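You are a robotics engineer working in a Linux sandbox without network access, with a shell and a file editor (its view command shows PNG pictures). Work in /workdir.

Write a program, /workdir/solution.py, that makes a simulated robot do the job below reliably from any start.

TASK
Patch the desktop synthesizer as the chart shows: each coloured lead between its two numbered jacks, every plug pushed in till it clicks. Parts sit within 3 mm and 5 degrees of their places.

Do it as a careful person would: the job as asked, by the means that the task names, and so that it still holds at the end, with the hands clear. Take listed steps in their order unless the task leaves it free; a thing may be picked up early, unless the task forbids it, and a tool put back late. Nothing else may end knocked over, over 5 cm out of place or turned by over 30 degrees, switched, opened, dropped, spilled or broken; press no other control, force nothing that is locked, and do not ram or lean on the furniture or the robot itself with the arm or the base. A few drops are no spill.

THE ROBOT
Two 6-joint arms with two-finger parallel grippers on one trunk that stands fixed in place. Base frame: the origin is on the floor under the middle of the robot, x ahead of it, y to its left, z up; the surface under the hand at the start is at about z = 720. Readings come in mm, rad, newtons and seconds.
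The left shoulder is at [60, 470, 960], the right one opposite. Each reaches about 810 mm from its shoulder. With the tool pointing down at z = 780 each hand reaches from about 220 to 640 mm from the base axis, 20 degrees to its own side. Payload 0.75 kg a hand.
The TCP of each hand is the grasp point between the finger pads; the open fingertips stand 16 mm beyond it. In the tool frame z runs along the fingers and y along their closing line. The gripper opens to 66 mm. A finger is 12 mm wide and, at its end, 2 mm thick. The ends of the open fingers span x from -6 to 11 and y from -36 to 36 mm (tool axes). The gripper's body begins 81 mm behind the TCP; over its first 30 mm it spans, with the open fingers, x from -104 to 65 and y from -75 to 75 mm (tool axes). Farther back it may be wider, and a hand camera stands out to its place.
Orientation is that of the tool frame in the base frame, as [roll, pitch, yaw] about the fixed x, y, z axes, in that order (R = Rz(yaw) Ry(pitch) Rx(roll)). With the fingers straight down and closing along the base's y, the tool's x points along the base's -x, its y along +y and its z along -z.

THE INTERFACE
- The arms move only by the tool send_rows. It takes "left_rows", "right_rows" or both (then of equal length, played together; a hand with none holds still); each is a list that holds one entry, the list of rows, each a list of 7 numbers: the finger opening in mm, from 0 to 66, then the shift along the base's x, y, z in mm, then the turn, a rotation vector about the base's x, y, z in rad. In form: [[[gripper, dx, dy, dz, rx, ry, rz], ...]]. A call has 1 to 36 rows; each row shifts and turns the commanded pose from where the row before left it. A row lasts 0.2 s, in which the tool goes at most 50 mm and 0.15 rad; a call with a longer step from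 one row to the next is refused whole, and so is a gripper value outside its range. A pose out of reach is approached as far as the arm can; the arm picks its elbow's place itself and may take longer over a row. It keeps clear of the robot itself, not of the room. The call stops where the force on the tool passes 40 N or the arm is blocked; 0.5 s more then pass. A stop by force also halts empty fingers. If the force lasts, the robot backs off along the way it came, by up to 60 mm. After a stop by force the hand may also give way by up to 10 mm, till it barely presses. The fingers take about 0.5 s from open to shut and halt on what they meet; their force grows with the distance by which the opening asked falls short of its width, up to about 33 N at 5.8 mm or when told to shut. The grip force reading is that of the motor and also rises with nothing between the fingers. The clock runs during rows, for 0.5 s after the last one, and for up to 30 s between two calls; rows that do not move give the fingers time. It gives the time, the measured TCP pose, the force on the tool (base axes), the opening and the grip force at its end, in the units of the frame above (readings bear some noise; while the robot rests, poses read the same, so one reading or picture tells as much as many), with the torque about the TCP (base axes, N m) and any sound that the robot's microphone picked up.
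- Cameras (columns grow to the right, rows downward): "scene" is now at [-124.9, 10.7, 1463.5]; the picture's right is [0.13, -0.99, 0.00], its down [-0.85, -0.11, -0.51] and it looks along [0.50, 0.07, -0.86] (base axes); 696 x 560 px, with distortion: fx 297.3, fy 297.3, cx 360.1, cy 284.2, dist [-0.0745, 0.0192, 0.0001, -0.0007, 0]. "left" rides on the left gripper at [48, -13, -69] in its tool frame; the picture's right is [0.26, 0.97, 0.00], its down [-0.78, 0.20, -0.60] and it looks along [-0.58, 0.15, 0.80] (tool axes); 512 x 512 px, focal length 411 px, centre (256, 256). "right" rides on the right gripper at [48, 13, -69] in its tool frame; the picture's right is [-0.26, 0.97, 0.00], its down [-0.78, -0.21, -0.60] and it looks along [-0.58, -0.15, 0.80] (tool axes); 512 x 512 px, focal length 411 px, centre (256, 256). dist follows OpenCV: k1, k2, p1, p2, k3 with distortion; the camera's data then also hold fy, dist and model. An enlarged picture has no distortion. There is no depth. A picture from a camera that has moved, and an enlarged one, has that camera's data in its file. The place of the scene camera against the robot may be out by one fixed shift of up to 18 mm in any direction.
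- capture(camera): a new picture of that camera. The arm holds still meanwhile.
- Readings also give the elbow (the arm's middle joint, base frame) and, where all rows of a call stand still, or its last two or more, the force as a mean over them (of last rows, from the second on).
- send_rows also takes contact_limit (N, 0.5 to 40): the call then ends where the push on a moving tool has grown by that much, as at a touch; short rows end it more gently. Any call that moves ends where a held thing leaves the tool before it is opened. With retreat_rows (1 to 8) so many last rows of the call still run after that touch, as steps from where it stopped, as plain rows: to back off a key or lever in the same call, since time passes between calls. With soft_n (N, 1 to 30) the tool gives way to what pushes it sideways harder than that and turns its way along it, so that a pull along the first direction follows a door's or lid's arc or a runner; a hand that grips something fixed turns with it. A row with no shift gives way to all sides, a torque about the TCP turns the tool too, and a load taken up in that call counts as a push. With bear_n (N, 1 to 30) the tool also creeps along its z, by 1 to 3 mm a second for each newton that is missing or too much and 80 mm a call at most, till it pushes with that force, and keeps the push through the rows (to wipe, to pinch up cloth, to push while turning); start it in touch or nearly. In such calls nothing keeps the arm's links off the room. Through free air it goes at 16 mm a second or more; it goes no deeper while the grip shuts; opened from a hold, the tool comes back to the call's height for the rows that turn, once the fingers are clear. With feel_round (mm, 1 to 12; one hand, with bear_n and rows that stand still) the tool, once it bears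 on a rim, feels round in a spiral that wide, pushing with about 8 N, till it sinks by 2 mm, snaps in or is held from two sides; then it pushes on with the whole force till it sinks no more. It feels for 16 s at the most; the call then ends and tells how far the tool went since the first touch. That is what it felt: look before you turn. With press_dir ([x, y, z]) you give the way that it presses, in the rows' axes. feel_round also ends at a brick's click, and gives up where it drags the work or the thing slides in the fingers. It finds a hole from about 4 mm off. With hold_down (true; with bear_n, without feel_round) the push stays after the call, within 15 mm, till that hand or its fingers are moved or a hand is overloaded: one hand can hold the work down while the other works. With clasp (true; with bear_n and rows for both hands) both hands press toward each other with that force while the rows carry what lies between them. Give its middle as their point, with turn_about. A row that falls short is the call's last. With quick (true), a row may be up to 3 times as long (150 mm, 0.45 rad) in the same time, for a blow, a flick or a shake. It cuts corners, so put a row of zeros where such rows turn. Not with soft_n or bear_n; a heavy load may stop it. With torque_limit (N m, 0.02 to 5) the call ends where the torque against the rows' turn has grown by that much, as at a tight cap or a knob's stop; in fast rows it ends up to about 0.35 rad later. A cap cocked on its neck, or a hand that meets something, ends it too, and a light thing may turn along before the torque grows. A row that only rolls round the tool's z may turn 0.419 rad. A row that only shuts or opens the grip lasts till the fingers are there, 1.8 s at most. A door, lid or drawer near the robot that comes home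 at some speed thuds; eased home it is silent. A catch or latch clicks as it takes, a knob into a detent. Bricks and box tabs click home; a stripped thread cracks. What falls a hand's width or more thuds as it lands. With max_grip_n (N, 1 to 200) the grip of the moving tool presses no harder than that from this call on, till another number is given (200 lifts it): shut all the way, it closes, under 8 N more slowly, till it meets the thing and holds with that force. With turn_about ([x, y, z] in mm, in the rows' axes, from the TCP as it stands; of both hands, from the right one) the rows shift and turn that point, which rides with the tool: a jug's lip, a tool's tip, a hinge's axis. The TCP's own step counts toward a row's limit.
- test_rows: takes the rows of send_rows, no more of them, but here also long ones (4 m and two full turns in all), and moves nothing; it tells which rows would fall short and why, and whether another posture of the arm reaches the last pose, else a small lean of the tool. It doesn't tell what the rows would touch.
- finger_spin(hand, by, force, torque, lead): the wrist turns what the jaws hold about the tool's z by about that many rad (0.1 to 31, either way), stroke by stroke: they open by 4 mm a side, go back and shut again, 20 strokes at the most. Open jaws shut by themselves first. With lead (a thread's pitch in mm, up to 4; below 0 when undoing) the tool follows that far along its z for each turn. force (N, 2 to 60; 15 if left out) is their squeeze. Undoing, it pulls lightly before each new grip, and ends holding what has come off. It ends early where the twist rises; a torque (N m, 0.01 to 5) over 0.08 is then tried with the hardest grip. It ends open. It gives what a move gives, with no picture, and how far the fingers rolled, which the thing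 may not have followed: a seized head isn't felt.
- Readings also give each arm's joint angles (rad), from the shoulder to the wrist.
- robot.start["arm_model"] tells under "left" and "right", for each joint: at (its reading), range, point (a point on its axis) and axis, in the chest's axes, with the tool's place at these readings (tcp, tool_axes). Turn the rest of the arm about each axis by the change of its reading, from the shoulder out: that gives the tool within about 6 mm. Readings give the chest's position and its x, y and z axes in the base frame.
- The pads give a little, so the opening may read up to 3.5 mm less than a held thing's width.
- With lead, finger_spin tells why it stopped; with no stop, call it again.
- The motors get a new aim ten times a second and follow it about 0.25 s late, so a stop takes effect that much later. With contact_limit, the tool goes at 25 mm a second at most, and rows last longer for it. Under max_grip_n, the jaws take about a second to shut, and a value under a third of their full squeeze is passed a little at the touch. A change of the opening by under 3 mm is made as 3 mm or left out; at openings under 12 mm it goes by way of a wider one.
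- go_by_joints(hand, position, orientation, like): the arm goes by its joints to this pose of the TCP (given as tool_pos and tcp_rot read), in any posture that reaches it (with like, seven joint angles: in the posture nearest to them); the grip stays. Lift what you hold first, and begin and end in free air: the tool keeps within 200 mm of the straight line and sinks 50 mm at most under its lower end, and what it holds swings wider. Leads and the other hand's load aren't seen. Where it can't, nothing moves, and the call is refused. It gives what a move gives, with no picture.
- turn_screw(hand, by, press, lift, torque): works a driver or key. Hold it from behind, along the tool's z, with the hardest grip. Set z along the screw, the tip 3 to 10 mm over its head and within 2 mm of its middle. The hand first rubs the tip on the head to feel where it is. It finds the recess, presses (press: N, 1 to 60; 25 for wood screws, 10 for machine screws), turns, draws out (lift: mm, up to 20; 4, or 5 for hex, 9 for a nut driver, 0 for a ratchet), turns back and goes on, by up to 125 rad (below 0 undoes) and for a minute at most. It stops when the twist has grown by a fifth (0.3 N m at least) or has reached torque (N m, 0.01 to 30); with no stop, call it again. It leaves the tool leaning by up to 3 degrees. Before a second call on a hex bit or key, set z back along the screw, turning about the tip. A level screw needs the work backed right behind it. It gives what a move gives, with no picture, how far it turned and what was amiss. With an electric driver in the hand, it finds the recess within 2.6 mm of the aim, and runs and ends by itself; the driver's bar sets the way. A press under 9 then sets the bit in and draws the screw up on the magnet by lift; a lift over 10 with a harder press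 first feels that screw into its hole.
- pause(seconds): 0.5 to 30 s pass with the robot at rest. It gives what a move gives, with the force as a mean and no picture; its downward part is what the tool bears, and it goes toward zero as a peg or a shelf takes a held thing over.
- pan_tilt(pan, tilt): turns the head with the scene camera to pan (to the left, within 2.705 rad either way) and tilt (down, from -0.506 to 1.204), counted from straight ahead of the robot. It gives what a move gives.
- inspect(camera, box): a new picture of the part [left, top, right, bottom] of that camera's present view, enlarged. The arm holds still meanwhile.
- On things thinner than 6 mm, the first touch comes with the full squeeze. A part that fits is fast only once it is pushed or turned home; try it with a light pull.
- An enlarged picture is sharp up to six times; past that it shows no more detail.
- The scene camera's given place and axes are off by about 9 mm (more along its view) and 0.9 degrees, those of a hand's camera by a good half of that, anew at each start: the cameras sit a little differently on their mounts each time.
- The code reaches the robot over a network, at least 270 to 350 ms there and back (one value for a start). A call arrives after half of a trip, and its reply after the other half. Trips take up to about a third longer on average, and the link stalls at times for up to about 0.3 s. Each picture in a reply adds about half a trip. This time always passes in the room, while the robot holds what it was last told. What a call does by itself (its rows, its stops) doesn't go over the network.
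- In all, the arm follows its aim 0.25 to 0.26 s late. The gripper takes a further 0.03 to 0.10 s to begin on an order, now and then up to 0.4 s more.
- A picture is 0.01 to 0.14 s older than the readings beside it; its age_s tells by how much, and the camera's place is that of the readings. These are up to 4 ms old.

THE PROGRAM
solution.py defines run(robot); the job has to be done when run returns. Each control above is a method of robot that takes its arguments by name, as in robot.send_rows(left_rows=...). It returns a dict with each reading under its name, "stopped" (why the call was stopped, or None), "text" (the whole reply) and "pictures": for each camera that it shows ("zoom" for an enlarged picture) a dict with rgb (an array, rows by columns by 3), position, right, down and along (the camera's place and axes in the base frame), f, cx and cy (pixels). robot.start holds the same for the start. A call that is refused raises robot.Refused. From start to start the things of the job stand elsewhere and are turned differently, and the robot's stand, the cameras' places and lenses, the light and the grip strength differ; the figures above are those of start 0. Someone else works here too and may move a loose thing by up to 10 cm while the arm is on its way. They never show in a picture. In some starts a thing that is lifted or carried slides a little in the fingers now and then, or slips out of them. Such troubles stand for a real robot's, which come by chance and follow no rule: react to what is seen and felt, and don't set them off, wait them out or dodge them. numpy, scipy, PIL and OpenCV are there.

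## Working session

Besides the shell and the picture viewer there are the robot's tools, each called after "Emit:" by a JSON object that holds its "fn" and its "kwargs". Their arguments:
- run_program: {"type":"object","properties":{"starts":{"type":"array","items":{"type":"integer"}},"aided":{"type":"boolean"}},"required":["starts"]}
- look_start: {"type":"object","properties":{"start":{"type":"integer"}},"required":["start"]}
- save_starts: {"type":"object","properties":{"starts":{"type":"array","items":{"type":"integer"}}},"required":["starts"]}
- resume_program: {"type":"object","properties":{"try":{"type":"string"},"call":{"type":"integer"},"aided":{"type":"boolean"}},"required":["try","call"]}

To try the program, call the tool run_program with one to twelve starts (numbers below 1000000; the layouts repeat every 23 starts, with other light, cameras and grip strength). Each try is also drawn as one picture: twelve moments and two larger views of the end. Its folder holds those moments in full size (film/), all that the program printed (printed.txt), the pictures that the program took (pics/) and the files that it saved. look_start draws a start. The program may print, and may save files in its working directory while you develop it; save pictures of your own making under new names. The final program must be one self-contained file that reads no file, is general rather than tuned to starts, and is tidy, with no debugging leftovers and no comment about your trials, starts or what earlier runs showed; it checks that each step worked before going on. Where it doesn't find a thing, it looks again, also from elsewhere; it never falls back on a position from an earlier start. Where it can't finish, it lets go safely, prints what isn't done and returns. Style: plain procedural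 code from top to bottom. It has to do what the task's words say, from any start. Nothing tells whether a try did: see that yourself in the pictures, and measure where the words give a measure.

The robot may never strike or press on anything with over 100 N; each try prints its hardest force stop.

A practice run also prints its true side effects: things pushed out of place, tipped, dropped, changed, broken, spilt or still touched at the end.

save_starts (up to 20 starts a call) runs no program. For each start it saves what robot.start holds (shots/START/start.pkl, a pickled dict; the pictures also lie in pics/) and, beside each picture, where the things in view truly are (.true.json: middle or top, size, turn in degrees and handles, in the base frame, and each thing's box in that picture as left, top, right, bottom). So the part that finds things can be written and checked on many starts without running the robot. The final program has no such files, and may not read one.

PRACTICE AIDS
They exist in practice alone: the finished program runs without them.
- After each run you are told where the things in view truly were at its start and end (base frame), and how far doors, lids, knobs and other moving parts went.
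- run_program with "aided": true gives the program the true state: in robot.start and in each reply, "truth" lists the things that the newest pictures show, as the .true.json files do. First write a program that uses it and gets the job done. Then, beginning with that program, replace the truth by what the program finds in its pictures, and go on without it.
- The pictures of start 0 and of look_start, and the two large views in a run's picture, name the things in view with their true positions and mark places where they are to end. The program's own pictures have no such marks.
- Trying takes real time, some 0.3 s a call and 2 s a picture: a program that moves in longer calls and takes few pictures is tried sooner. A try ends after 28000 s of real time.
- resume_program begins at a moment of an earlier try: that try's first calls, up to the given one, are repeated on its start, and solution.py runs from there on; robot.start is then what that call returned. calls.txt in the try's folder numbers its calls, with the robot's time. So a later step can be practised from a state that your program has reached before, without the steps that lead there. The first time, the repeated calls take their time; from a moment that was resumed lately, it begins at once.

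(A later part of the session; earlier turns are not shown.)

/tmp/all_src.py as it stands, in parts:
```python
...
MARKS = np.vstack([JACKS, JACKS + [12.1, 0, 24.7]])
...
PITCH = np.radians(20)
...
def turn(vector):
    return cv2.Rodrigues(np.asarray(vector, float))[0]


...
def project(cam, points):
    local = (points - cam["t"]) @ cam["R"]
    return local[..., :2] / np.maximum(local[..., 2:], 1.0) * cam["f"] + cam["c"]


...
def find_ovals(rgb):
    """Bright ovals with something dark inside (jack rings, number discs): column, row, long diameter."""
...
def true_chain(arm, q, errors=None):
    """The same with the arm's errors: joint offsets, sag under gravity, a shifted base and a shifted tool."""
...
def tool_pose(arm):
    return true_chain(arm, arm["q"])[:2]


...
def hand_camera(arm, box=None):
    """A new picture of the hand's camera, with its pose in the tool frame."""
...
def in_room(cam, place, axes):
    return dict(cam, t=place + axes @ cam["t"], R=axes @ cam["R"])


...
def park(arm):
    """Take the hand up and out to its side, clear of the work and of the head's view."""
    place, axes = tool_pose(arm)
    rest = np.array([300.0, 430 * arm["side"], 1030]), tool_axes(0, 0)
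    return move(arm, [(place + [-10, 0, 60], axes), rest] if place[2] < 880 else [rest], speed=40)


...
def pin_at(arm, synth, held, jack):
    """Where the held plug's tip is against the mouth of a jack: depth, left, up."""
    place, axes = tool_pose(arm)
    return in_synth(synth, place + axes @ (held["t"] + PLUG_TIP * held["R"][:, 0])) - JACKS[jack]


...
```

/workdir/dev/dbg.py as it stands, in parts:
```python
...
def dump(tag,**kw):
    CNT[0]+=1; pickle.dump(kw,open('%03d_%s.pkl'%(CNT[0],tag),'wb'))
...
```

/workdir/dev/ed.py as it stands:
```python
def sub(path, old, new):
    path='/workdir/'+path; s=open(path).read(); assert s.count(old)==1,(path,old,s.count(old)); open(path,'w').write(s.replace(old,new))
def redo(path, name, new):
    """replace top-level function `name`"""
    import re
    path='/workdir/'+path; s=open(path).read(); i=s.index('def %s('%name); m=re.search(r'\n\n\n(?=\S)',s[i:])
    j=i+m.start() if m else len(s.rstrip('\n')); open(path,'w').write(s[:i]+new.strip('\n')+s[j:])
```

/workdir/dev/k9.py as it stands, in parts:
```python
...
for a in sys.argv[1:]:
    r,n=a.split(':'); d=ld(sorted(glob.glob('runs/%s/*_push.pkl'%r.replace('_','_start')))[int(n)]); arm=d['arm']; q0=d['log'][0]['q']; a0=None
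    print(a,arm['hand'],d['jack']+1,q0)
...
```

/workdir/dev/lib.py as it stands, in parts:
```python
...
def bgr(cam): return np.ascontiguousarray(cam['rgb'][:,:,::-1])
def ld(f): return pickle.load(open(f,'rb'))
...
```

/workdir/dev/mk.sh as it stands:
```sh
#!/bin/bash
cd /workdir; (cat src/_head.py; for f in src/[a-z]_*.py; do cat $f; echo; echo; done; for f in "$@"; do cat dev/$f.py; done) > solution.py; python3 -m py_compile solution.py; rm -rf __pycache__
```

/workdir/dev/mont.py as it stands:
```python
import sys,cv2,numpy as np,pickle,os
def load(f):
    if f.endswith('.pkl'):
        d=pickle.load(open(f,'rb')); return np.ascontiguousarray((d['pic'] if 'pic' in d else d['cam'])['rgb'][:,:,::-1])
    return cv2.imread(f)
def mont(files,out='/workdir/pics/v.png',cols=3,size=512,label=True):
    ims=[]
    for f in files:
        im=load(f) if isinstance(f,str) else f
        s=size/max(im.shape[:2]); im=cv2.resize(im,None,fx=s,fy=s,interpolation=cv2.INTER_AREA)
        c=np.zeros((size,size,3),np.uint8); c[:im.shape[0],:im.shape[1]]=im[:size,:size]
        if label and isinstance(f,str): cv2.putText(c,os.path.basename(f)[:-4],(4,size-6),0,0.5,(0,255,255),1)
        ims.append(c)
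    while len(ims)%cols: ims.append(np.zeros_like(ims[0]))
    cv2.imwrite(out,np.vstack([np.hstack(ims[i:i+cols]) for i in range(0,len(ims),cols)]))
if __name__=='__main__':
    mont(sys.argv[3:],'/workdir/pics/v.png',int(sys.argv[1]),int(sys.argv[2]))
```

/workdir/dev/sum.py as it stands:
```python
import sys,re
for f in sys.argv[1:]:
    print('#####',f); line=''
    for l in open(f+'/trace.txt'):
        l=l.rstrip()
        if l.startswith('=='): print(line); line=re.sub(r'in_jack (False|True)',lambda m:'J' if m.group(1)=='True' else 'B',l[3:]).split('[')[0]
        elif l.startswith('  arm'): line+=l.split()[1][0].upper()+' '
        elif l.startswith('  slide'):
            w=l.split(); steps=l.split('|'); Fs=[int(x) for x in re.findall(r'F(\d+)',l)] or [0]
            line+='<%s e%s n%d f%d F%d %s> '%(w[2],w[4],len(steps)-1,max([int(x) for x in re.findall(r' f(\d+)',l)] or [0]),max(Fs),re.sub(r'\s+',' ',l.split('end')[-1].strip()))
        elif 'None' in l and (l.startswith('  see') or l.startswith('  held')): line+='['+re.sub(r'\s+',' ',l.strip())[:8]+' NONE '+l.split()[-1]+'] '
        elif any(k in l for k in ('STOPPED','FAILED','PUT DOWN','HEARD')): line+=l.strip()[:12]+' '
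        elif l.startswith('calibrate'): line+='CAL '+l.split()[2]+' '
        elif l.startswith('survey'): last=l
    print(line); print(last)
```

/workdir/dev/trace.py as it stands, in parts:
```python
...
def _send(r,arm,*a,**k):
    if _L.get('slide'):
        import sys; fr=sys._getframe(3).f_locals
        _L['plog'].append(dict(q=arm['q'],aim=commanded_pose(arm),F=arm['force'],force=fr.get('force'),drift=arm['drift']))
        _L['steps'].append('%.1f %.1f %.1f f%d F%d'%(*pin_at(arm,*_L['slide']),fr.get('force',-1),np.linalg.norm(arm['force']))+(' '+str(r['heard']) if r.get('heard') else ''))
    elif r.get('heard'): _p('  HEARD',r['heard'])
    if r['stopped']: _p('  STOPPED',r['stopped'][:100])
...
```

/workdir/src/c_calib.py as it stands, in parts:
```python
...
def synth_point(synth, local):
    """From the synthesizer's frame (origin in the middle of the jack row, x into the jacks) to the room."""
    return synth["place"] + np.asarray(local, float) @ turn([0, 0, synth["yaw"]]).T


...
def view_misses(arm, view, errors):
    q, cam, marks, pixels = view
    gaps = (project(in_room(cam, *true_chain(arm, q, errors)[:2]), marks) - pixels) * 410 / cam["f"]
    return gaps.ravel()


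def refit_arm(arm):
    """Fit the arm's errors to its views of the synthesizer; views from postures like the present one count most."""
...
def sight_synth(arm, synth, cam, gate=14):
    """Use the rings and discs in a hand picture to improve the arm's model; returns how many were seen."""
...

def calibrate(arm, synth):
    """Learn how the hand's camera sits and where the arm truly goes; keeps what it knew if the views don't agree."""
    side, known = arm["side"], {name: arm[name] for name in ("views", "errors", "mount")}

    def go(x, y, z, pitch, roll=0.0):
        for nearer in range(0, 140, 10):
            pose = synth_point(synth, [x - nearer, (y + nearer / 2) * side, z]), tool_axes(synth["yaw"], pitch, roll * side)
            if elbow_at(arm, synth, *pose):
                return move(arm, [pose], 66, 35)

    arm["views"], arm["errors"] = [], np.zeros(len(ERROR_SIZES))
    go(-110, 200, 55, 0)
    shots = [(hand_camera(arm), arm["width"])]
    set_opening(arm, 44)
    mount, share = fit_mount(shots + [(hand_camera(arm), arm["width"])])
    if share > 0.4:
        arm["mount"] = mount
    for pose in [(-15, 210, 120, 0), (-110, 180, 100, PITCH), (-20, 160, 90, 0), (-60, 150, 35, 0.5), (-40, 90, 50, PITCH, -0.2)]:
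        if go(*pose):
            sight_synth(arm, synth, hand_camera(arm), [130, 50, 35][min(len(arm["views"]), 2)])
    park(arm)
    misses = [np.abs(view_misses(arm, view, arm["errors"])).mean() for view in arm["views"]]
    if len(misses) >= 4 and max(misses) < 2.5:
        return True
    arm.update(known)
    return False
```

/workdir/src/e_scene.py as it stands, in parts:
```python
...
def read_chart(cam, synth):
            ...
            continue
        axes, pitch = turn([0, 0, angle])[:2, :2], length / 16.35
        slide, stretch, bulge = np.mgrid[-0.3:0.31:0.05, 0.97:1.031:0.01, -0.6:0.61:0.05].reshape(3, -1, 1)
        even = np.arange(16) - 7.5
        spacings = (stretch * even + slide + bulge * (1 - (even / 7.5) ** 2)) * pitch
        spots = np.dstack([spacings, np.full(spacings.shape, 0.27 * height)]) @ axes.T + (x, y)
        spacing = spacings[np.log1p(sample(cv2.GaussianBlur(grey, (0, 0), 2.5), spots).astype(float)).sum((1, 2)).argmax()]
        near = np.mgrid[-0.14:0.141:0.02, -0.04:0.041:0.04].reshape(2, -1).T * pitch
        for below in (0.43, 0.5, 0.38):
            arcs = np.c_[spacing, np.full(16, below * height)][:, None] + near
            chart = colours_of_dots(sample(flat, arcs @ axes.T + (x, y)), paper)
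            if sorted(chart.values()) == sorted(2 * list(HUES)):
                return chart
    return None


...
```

View /workdir/pics/v.png

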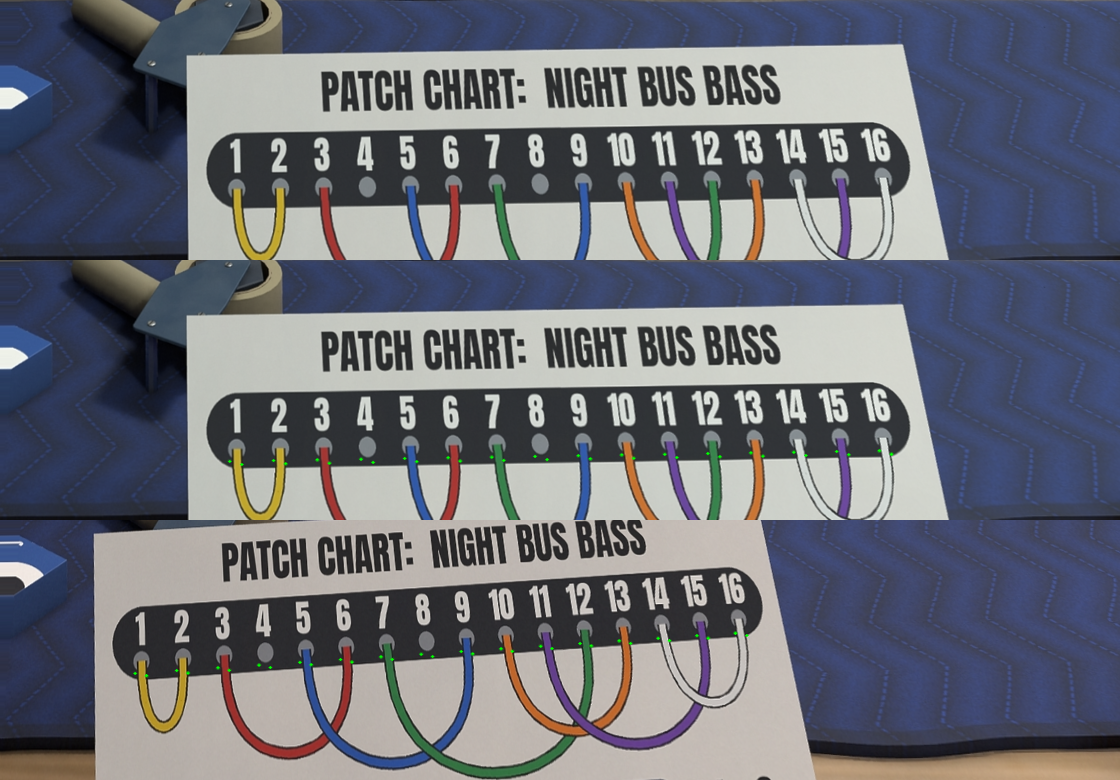

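```bash
cd /workdir && cat > /tmp/e.py <<'E'
exec(open('/workdir/dev/ed.py').read())
sub('src/e_scene.py','(0.43, 0.5, 0.38)','(0.4, 0.34, 0.46)')
sub('src/c_calib.py','''def calibrate(arm, synth):''','''def jacks_off(arm, synth, shots):
    """By how many jacks the row truly goes on past the end at which the arm's model has it; None if unclear."""
    places = MARKS[[0, 16] if arm["side"] > 0 else [15, 31]] + np.outer([-1, 0, 1, 2], [0, 28 * arm["side"], 0])[:, None]
    counts = np.zeros(4)
    for q, cam in shots:
        cam, ovals = in_room(cam, *true_chain(arm, q)[:2]), find_ovals(cam["rgb"])
        apart = np.linalg.norm(project(cam, synth_point(synth, places))[:, :, None] - ovals[:, :2], axis=3)
        counts += (apart < 5).any(2).sum(1)
    last = max(np.flatnonzero(counts >= 2), default=3)
    return last - 1 if last < 3 else None


def calibrate(arm, synth):''')
sub('src/c_calib.py','''    for pose in [(-15, 210, 120, 0), (-110, 180, 100, PITCH), (-20, 160, 90, 0), (-60, 150, 35, 0.5), (-40, 90, 50, PITCH, -0.2)]:
        if go(*pose):
            sight_synth(arm, synth, hand_camera(arm), [130, 50, 35][min(len(arm["views"]), 2)])
    park(arm)
    misses = [np.abs(view_misses(arm, view, arm["errors"])).mean() for view in arm["views"]]
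    if len(misses) >= 4 and max(misses) < 2.5:
''','''    shots = []
    for pose in [(-15, 210, 120, 0), (-110, 180, 100, PITCH), (-20, 160, 90, 0), (-60, 150, 35, 0.5), (-40, 90, 50, PITCH, -0.2)]:
        if go(*pose):
            shots.append((arm["q"], hand_camera(arm)))
            sight_synth(arm, synth, shots[-1][1], [130, 50, 35][min(len(arm["views"]), 2)])
    off = jacks_off(arm, synth, shots)
    if off:
        shift = synth_point(synth, [0, -28 * off * side, 0]) - synth["place"]
        arm["views"] = [(q, cam, marks + shift, pixels) for q, cam, marks, pixels in arm["views"]]
        arm["errors"][10:13] += shift
        refit_arm(arm)
    park(arm)
    misses = [np.abs(view_misses(arm, view, arm["errors"])).mean() for view in arm["views"]]
    if off is not None and len(misses) >= 4 and max(misses) < 2.5:
''')
E
python3 /tmp/e.py; cat > dev/w5.py <<'E'
exec(open('/workdir/dev/lib.py').read())
for r in sorted(sum([glob.glob('runs/%s_*'%a) for a in sys.argv[1:]],[])):
    ds=[ld(f) for f in sorted(glob.glob(r+'/*_cal.pkl'))]
    for k in range(0,min(len(ds),10)-4,5):
        arm=ds[k+4]['arm']; synth=ds[k]['synth']; shots=[(d['arm']['q'],d['cam']) for d in ds[k:k+5]]
        res={}
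        def tr(fr,ev,a):
            if fr.f_code.co_name!='jacks_off': return
            if ev=='return': res.update(fr.f_locals)
            return tr
        sys.settrace(tr); o=jacks_off(arm,synth,shots); sys.settrace(None)
        print(r[5:],arm['hand'],o,res['counts'],arm['errors'][10:13],arm['errors'][:6])
E
python3 dev/w5.py 028 030
```

```text
028_start1 left 0 [8. 6. 0. 0.] [-4.13  7.19  0.17] [-0.   -0.01  0.   -0.   -0.02 -0.  ]
028_start1 right 0 [6. 6. 0. 0.] [11.04  3.33  6.26] [ 0.02 -0.01  0.   -0.01 -0.    0.06]
028_start101 left 0 [8. 8. 0. 0.] [-12.64   4.53   1.76] [-0.01 -0.   -0.    0.02 -0.02  0.04]
028_start101 right 0 [6. 7. 0. 0.] [1.62 4.92 6.57] [ 0.03  0.    0.   -0.06 -0.01 -0.01]
028_start102 left 0 [8. 8. 0. 0.] [-4.05 -2.3  -1.23] [-0.01  0.01 -0.    0.04 -0.02 -0.09]
028_start102 right 0 [6. 6. 0. 0.] [ 9.47 -8.49 -3.79] [0.   0.   0.   0.01 0.03 0.02]
028_start13 right 0 [2. 2. 0. 0.] [ -6.13 -20.9   -0.31] [-0.02 -0.   -0.    0.1  -0.01  0.01]
028_start14 left 0 [8. 8. 0. 0.] [4.3  6.29 5.51] [-0.01 -0.    0.    0.06 -0.   -0.  ]
028_start14 right 0 [6. 6. 0. 0.] [12.08 -1.48  7.6 ] [ 0.01 -0.    0.    0.02  0.02 -0.02]
028_start20 left 0 [8. 5. 0. 0.] [ 6.55 -7.72 12.19] [ 0.01 -0.    0.   -0.02  0.03  0.05]
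028_start20 right 0 [7. 7. 0. 0.] [ 6.83 -9.37 12.98] [ 0.   -0.    0.   -0.01  0.03 -0.02]
030_start207 left 0 [8. 7. 0. 0.] [-2.58  1.21  0.37] [ 0.    0.   -0.    0.   -0.   -0.04]
030_start207 right 0 [6. 7. 0. 0.] [ 0.16 -0.97  4.8 ] [ 0.02  0.01 -0.01 -0.04 -0.    0.02]
030_start208 left 0 [8. 8. 0. 0.] [-4.33  1.72  3.61] [ 0.   -0.01 -0.01  0.   -0.02 -0.01]
030_start208 right 0 [6. 6. 0. 0.] [ 5.66 -1.91  9.98] [ 0.01 -0.    0.01 -0.01 -0.    0.06]
030_start209 left 0 [8. 7. 0. 0.] [-14.21   7.3    0.42] [-0.03 -0.01 -0.    0.07 -0.02 -0.01]
030_start209 right 0 [6. 5. 0. 0.] [-1.6   4.93  3.14] [ 0.02  0.    0.   -0.03 -0.01  0.02]
030_start216 left 0 [8. 8. 0. 0.] [ 1.73 -4.82 -4.33] [-0.01  0.   -0.01  0.02 -0.02  0.04]
030_start216 right -1 [6. 0. 0. 0.] [16.03 16.71 -5.27] [ 0.03  0.    0.   -0.06 -0.01 -0.02]
030_start220 left 0 [9. 7. 0. 0.] [11.53  4.39  1.42] [ 0.   -0.01 -0.   -0.01  0.01 -0.06]
030_start220 right 0 [6. 5. 0. 0.] [ 4.99 -1.59  1.54] [-0.03 -0.01  0.    0.09 -0.02  0.01]
030_start221 left 0 [8. 8. 0. 0.] [14.44 -5.96  6.44] [ 0.    0.   -0.    0.06 -0.   -0.01]
030_start221 right 0 [6. 6. 0. 0.] [  9.63 -16.73   9.02] [-0.01  0.   -0.    0.03  0.02 -0.02]
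030_start223 left 0 [7. 8. 0. 0.] [12.74 12.59 -9.7 ] [-0.   -0.01  0.    0.03 -0.    0.06]
030_start223 right -1 [5. 0. 0. 0.] [ 19.97  32.38 -10.4 ] [ 0.02  0.   -0.01  0.01  0.02  0.01]
030_start227 left 0 [8. 8. 0. 0.] [ 1.73 -8.78 -7.02] [ 0.02 -0.01  0.01 -0.02  0.02  0.05]
030_start227 right 0 [5. 7. 0. 0.] [-0.76 -9.42 -1.73] [ 0.01  0.    0.01 -0.02  0.03 -0.01]
```

```bash
cd /workdir && cat > dev/w6.py <<'E'
exec(open('/workdir/dev/lib.py').read())
rows=[]
for f in sorted(sum([glob.glob('runs/%s_*/*_push.pkl'%a) for a in sys.argv[1:]],[])):
    d=ld(f); arm=d['arm']; S=[]
    for l in d['log'][:-1]:
        arm['q']=l['q']; a=tool_pose(arm)[1]@d['held']['R'][:,0]@turn([0,0,d['synth']['yaw']])
        S.append(np.r_[pin_at(arm,d['synth'],d['held'],d['jack']),np.degrees(a[1:]),l.get('force') or 0,l['q'][2]])
    S=np.array(S)
    if S[0,0]>2 or S[:,0].max()<2.8: continue
    s=arm['side']; e=S[np.argmax(S[:,0]>2.8)]; m=S[np.argmax(S[:,0]>7.5)] if S[:,0].max()>7.5 else S[-1]; z=S[-1]; T=d['tune']
    rows.append(dict(start=f.split('/')[1][9:],hand=s,jack=d['jack']+1,elbow=e[6],ey=e[1]*s,ez=e[2],eyaw=e[3]*s,epit=e[4],f75=m[5],fend=S[:,5].max(),dend=z[0],zy=z[1]*s,zz=z[2],zyaw=z[3]*s,zpit=z[4],home=d['result']=='home',**T))
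pickle.dump(rows,open('/tmp/rows.pkl','wb'))
print(len(rows),np.mean([r['home'] for r in rows]))
starts=sorted({r['start'] for r in rows})
for s in starts: print(s,' '.join('%d:%d%s%s'%(r['jack'],r['fend'],'' if r['home'] else '!','u' if r['elbow']>1.65 else '') for r in rows if r['start']==s))
def reg(y,names,sel=lambda r:True,f=lambda v:v):
    R=[r for r in rows if sel(r)]; X=np.array([[r[n] for n in names]+[r['start']==s for s in starts] for r in R],float); Y=np.array([f(r[y]) for r in R],float)
    P=np.linalg.pinv(X); b=P@Y; sd=np.std(Y-X@b)*np.sqrt(len(Y)/(len(Y)-X.shape[1])); se=sd*np.linalg.norm(P,axis=1)
    print(y,len(R),'sd %.1f'%sd,' '.join('%s %.1f±%.1f'%(n,b[k]*X[:,k].std(),se[k]*X[:,k].std()) for k,n in enumerate(names)))
for r in rows: r['un']=r['elbow']>1.65
for y in ('f75','fend'):
    reg(y,['side','rise','yaw','pitch','dither','stride','elbow','un'])
    reg(y,['side','rise','yaw','pitch','dither','stride','elbow'],lambda r:not r['un'])
    reg(y,['ey','ez','eyaw','epit','elbow','un'])
E
python3 dev/w6.py 030
```

```text
100 0.73
207 13:11 10:15 7:13 12:10 3:11u 6:20 5:26!u 9:15 14:17 16:11u 1:16u 2:20!u 15:7 11:14
208 3:18 6:8 7:8 12:5 5:14 9:12 14:14 16:12 15:18 11:28! 1:17u 2:19!
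209 13:22!u 10:11 7:10 12:24!u 3:24! 6:25! 5:19! 5:15! 9:6! 14:0! 16:3!u 1:15!
216 3:21 6:27! 7:17 12:14 5:24! 9:16 14:20u 16:19!u 15:15u 11:18 1:16 2:7
220 13:13u 10:9 16:14u 14:22!u 3:22! 6:16 7:8 12:17u 5:14 9:12 15:18!u 11:18! 1:17! 2:12
221 13:7 10:23 7:11 12:13 3:19u 6:15 5:18 9:7 14:21! 16:21u 1:20u 2:22!u 15:18 11:11
223 3:12 6:10 5:11 9:18! 14:23!u 16:14u 15:18u 11:17 1:12 2:11
227 3:20 6:26 7:28! 12:14 5:12 9:13 14:19 16:12u 15:16 11:14 1:14 2:11
f75 100 sd 3.5 side -0.2±0.4 rise 0.3±0.4 yaw 0.4±0.4 pitch 0.6±0.4 dither -0.0±0.4 stride -0.3±0.4 elbow -0.7±0.6 un 1.3±0.6
f75 75 sd 3.7 side -0.2±0.5 rise 0.3±0.5 yaw 0.1±0.5 pitch 0.5±0.5 dither -0.1±0.5 stride -0.2±0.5 elbow -0.6±0.5
f75 100 sd 3.4 ey -0.2±0.4 ez 0.9±0.4 eyaw -0.2±0.4 epit 0.4±0.4 elbow -0.6±0.6 un 1.4±0.5
fend 100 sd 5.5 side -0.9±0.6 rise 1.2±0.6 yaw -0.0±0.6 pitch -0.4±0.6 dither 0.7±0.6 stride -0.7±0.6 elbow -1.1±0.9 un 2.1±0.9
fend 75 sd 5.5 side -0.8±0.7 rise 0.5±0.7 yaw -0.6±0.8 pitch -0.6±0.7 dither 1.0±0.7 stride -0.8±0.7 elbow -1.1±0.7
fend 100 sd 5.6 ey -0.3±0.6 ez -0.4±0.6 eyaw 0.5±0.6 epit -0.5±0.6 elbow -1.5±0.9 un 2.3±0.9
```

```bash
cd /workdir && cat > dev/film.py <<'E'


_send1=send
def send(arm,*a,**k):
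    r=_send1(arm,*a,**k)
    if _L.get('slide') and pin_at(arm,*_L['slide'])[0]>1:
        import sys
        _L['plog'][-1]['force']=sys._getframe(2).f_locals.get('force')
        _L['plog'][-1]['cam']=hand_camera(arm)
    return r
E
dev/mk.sh hard trace film; tail -12 solution.py; sed -i "s/fr=sys._getframe(3).f_locals/fr=next((f for f in (sys._getframe(n).f_locals for n in (3,4,2)) if 'force' in f),{})/" dev/trace.py; dev/mk.sh hard trace film
```

```text
        setattr(robot,name,wrap(getattr(robot,name)))
    _run(robot)


_send1=send
def send(arm,*a,**k):
    r=_send1(arm,*a,**k)
    if _L.get('slide') and pin_at(arm,*_L['slide'])[0]>1:
        import sys
        _L['plog'][-1]['force']=sys._getframe(2).f_locals.get('force')
        _L['plog'][-1]['cam']=hand_camera(arm)
    return r
```

Emit:
{"fn": "run_program", "kwargs": {"starts": [209,216,220,227], "aided": true}}

```text
start 209: the program ran to its end; ended at 527 s after 421 calls; force stops 0; side effects: none; picture: runs/031_start209/film.png
truly, at the start (base frame, mm): yellow synth plug middle [354.0, 322.0, 754.0], turned -90.0 degrees; yellow synth plug middle [354.0, 258.0, 754.0], turned -90.0 degrees; red synth plug middle [354.0, 82.0, 754.0], turned -90.0 degrees; red synth plug middle [354.0, 18.0, 754.0], turned -90.0 degrees; blue synth plug middle [354.0, 202.0, 754.0], turned -90.0 degrees; blue synth plug middle [354.0, 138.0, 754.0], turned -90.0 degrees; green synth plug middle [354.0, -158.0, 754.0], turned -90.0 degrees; green synth plug middle [354.0, -222.0, 754.0], turned -90.0 degrees; orange synth plug middle [354.0, -38.0, 754.0], turned -90.0 degrees; orange synth plug middle [354.0, -102.0, 754.0], turned -90.0 degrees; purple synth plug middle [354.0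, -398.0, 754.0], turned -90.0 degrees; purple synth plug middle [354.0, -462.0, 754.0], turned -90.0 degrees; white synth plug middle [354.0, -278.0, 754.0], turned -90.0 degrees; white synth plug middle [354.0, -342.0, 754.0], turned -90.0 degrees; red synth lead middle [269.0, 50.0, 751.0]; blue synth lead middle [269.0, 170.0, 751.0]
truly, at the end (base frame, mm): yellow synth plug middle [354.0, 322.0, 754.0], turned -90.0 degrees; yellow synth plug middle [354.0, 258.0, 754.0], turned -90.0 degrees; red synth plug middle [422.0, 76.0, 778.0], turned -86.0 degrees; red synth plug middle [427.0, -8.0, 778.0], turned -85.0 degrees; blue synth plug middle [354.0, 202.0, 754.0], turned -90.0 degrees; blue synth plug middle [354.0, 138.0, 754.0], turned -90.0 degrees; green synth plug middle [427.0, -36.0, 778.0], turned -86.0 degrees; green synth plug middle [437.0, -175.0, 778.0], turned -87.0 degrees; orange synth plug middle [354.0, -38.0, 754.0], turned -90.0 degrees; orange synth plug middle [354.0, -102.0, 754.0], turned -90.0 degrees; purple synth plug middle [354.0, -398.0, 754.0], turned -90.0 degrees; purple synth plug middle [354.0, -462.0, 754.0], turned -90.0 degrees; white synth plug middle [354.0, -278.0, 754.0], turned -90.0 degrees; white synth plug middle [354.0, -342.0, 754.0], turned -90.0 degrees; purple synth lead middle [269.0, -430.0, 751.0]; white synth lead middle [270.0, -310.0, 751.0]
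All leads are patched and every plug has clicked home.

start 216: the program ran to its end; ended at 440 s after 382 calls; force stops 0; side effects: none; picture: runs/031_start216/film.png
truly, at the start (base frame, mm): yellow synth plug middle [454.0, 322.0, 754.0], turned -90.0 degrees; yellow synth plug middle [454.0, 258.0, 754.0], turned -90.0 degrees; red synth plug middle [454.0, 82.0, 754.0], turned -90.0 degrees; red synth plug middle [454.0, 18.0, 754.0], turned -90.0 degrees; blue synth plug middle [454.0, 202.0, 754.0], turned -90.0 degrees; blue synth plug middle [454.0, 138.0, 754.0], turned -90.0 degrees; green synth plug middle [454.0, -158.0, 754.0], turned -90.0 degrees; green synth plug middle [454.0, -222.0, 754.0], turned -90.0 degrees; orange synth plug middle [454.0, -38.0, 754.0], turned -90.0 degrees; orange synth plug middle [454.0, -102.0, 754.0], turned -90.0 degrees; purple synth plug middle [454.0, -398.0, 754.0], turned -90.0 degrees; purple synth plug middle [454.0, -462.0, 754.0], turned -90.0 degrees; white synth plug middle [454.0, -278.0, 754.0], turned -90.0 degrees; white synth plug middle [454.0, -342.0, 754.0], turned -90.0 degrees; green synth lead middle [370.0, -190.0, 751.0]; orange synth lead middle [369.0, -70.0, 751.0]
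truly, at the end (base frame, mm): yellow synth plug middle [454.0, 322.0, 754.0], turned -90.0 degrees; yellow synth plug middle [454.0, 258.0, 754.0], turned -90.0 degrees; red synth plug middle [516.0, 85.0, 778.0], turned -91.0 degrees; red synth plug middle [516.0, 1.0, 778.0], turned -89.0 degrees; blue synth plug middle [454.0, 202.0, 754.0], turned -90.0 degrees; blue synth plug middle [454.0, 138.0, 754.0], turned -90.0 degrees; green synth plug middle [515.0, -27.0, 778.0], turned -89.0 degrees; green synth plug middle [513.0, -167.0, 778.0], turned -91.0 degrees; orange synth plug middle [454.0, -38.0, 754.0], turned -90.0 degrees; orange synth plug middle [454.0, -102.0, 754.0], turned -90.0 degrees; purple synth plug middle [454.0, -398.0, 754.0], turned -90.0 degrees; purple synth plug middle [454.0, -462.0, 754.0], turned -90.0 degrees; white synth plug middle [454.0, -278.0, 754.0], turned -90.0 degrees; white synth plug middle [454.0, -342.0, 754.0], turned -90.0 degrees; purple synth lead middle [369.0, -430.0, 751.0]; white synth lead middle [370.0, -310.0, 751.0]
All leads are patched and every plug has clicked home.

start 220: the program ran to its end; ended at 310 s after 253 calls; force stops 0; side effects: none; picture: runs/031_start220/film.png
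truly, at the start (base frame, mm): yellow synth plug middle [454.0, 222.0, 754.0], turned -90.0 degrees; yellow synth plug middle [454.0, 158.0, 754.0], turned -90.0 degrees; red synth plug middle [454.0, -18.0, 754.0], turned -90.0 degrees; red synth plug middle [454.0, -82.0, 754.0], turned -90.0 degrees; blue synth plug middle [454.0, 102.0, 754.0], turned -90.0 degrees; blue synth plug middle [454.0, 38.0, 754.0], turned -90.0 degrees; green synth plug middle [454.0, -258.0, 754.0], turned -90.0 degrees; green synth plug middle [454.0, -322.0, 754.0], turned -90.0 degrees; orange synth plug middle [454.0, -138.0, 754.0], turned -90.0 degrees; orange synth plug middle [454.0, -202.0, 754.0], turned -90.0 degrees; purple synth plug middle [454.0, -498.0, 754.0], turned -90.0 degrees; purple synth plug middle [454.0, -562.0, 754.0], turned -90.0 degrees; white synth plug middle [454.0, -378.0, 754.0], turned -90.0 degrees; white synth plug middle [454.0, -442.0, 754.0], turned -90.0 degrees; red synth lead middle [369.0, -50.0, 751.0]; blue synth lead middle [369.0, 70.0, 751.0]
truly, at the end (base frame, mm): yellow synth plug middle [454.0, 222.0, 754.0], turned -90.0 degrees; yellow synth plug middle [454.0, 158.0, 754.0], turned -90.0 degrees; red synth plug middle [511.0, -16.0, 778.0], turned -90.0 degrees; red synth plug middle [511.0, -100.0, 778.0], turned -91.0 degrees; blue synth plug middle [454.0, 102.0, 754.0], turned -90.0 degrees; blue synth plug middle [454.0, 38.0, 754.0], turned -90.0 degrees; green synth plug middle [511.0, -128.0, 778.0], turned -90.0 degrees; green synth plug middle [511.0, -268.0, 778.0], turned -90.0 degrees; orange synth plug middle [454.0, -138.0, 754.0], turned -90.0 degrees; orange synth plug middle [454.0, -202.0, 754.0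], turned -90.0 degrees; purple synth plug middle [454.0, -498.0, 754.0], turned -90.0 degrees; purple synth plug middle [454.0, -562.0, 754.0], turned -90.0 degrees; white synth plug middle [454.0, -378.0, 754.0], turned -90.0 degrees; white synth plug middle [454.0, -442.0, 754.0], turned -90.0 degrees; white synth lead middle [370.0, -410.0, 751.0]; purple synth lead middle [369.0, -530.0, 751.0]
All leads are patched and every plug has clicked home.

start 227: the program ran to its end; ended at 379 s after 299 calls; force stops 0; side effects: none; picture: runs/031_start227/film.png
truly, at the start (base frame, mm): yellow synth plug middle [454.0, 372.0, 754.0], turned -90.0 degrees; yellow synth plug middle [454.0, 308.0, 754.0], turned -90.0 degrees; red synth plug middle [454.0, 132.0, 754.0], turned -90.0 degrees; red synth plug middle [454.0, 68.0, 754.0], turned -90.0 degrees; blue synth plug middle [454.0, 252.0, 754.0], turned -90.0 degrees; blue synth plug middle [454.0, 188.0, 754.0], turned -90.0 degrees; green synth plug middle [454.0, -108.0, 754.0], turned -90.0 degrees; green synth plug middle [454.0, -172.0, 754.0], turned -90.0 degrees; orange synth plug middle [454.0, 12.0, 754.0], turned -90.0 degrees; orange synth plug middle [454.0, -52.0, 754.0], turned -90.0 degrees; purple synth plug middle [454.0, -348.0, 754.0], turned -90.0 degrees; purple synth plug middle [454.0, -412.0, 754.0], turned -90.0 degrees; white synth plug middle [454.0, -228.0, 754.0], turned -90.0 degrees; white synth plug middle [454.0, -292.0, 754.0], turned -90.0 degrees; green synth lead middle [370.0, -140.0, 751.0]; red synth lead middle [369.0, 100.0, 751.0]
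truly, at the end (base frame, mm): yellow synth plug middle [454.0, 372.0, 754.0], turned -90.0 degrees; yellow synth plug middle [454.0, 308.0, 754.0], turned -90.0 degrees; red synth plug middle [511.0, 134.0, 778.0], turned -90.0 degrees; red synth plug middle [511.0, 50.0, 778.0], turned -90.0 degrees; blue synth plug middle [454.0, 252.0, 754.0], turned -90.0 degrees; blue synth plug middle [454.0, 188.0, 754.0], turned -90.0 degrees; green synth plug middle [512.0, 22.0, 778.0], turned -89.0 degrees; green synth plug middle [511.0, -118.0, 778.0], turned -89.0 degrees; orange synth plug middle [454.0, 12.0, 754.0], turned -90.0 degrees; orange synth plug middle [454.0, -52.0, 754.0], turned -90.0 degrees; purple synth plug middle [454.0, -348.0, 754.0], turned -90.0 degrees; purple synth plug middle [454.0, -412.0, 754.0], turned -90.0 degrees; white synth plug middle [454.0, -228.0, 754.0], turned -90.0 degrees; white synth plug middle [454.0, -292.0, 754.0], turned -90.0 degrees; purple synth lead middle [370.0, -380.0, 751.0]; yellow synth lead middle [370.0, 340.0, 751.0]
All leads are patched and every plug has clicked home.
```

```bash
cd /workdir; python3 dev/sum.py runs/031_*; cat > dev/w7.py <<'E'
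exec(open('/workdir/dev/lib.py').read())
r,n=sys.argv[1].split(':'); d=ld(sorted(glob.glob('runs/%s/*_push.pkl'%r.replace('_','_start')))[int(n)]); arm=d['arm']; ims=[]
for l in d['log']:
    if 'cam' in l:
        arm['q']=l['q']; im=bgr(l['cam']); cv2.putText(im,'d%.1f f%.0f'%(pin_at(arm,d['synth'],d['held'],d['jack'])[0],l['force'] or 0),(4,504),0,0.9,(0,255,255),2); ims.append(im)
ims=[ims[int(k)] for k in np.linspace(0,len(ims)-1,6).round()]
mont(ims,cols=3,size=512)
E
python3 dev/w7.py 031_209:0
```

```text
##### runs/031_start209
CAL True CAL True 
green 7 B R <home e1.29 n10 f0 F14 [12.8 0.1 -0.4]> 
green 12 B R <stuck e1.87 n23 f0 F30 [34.1 -7. 3.6]> [see 8 No NONE #26] 
green 12 J R <stuck e1.98 n14 f0 F23 [18.1 -0.8 -0.1]> 
red 3 B L <home e1.45 n18 f0 F23 [17.1 -1. 1.9]> 
red 6 B R <stuck e1.19 n22 f0 F27 [16.9 0.3 -0.6]> 
red 6 J L <stuck e1.20 n12 f0 F29 [13.2 -0.7 -0.4]> 
red 6 J R <stuck e1.38 n14 f0 F25 [14.7 1.2 2.1]> 
survey True [438.4 -69.  781.6] 4.11 t1237 call 421 #61
##### runs/031_start216
CAL True CAL True 
green 7 B R <home e1.09 n18 f0 F21 [14.5 -0.1 0.8]> 
green 12 B R <home e1.56 n16 f0 F14 [13.4 0.3 0.3]> 
red 3 B L <home e1.13 n13 f0 F23 [13.9 -0.4 0.1]> 
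red 6 B R <stuck e1.13 n22 f0 F30 [14.3 0.6 0.3]> 
red 6 J L <stuck e0.90 n15 f0 F32 [13.2 -0.1 1.3]> 
red 6 J R <stuck e0.96 n13 f0 F35 [17. 1.5 2.2]> 
survey True [538.6 -76.5 774.3] -0.17 t1081 call 382 #55
##### runs/031_start220
CAL True CAL True 
green 7 B R <home e1.34 n11 f0 F16 [13.4 0.5 -0.2]> 
green 12 B R <home e1.79 n16 f0 F27 [14.3 0.2 0.3]> 
red 3 B R <home e1.13 n15 f0 F21 [13.1 0.4 0.7]> 
red 6 B R <home e1.25 n12 f0 F18 [13.4 0.4 0.2]> 
survey True [ 532.6 -168.5  781.8] -0.27 t752 call 253 #43
##### runs/031_start227
CAL True CAL True 
red 3 B L <home e1.42 n15 f0 F17 [12.9 -1. 0.3]> 
red 6 B L <home e1.04 n14 f0 F29 [13.6 -0.1 -0.3]> 
green 7 B R <stuck e1.14 n18 f0 F25 [10.4 0.3 1. ]> 
green 7 J L <home e1.11 n9 f0 F18 [13.7 -0.3 0.1]> 
green 12 B R <home e1.39 n12 f0 F17 [12.7 -0. -0.3]> 
survey True [514.1 -31.8 773.4] -0.31 t885 call 299 #49
```

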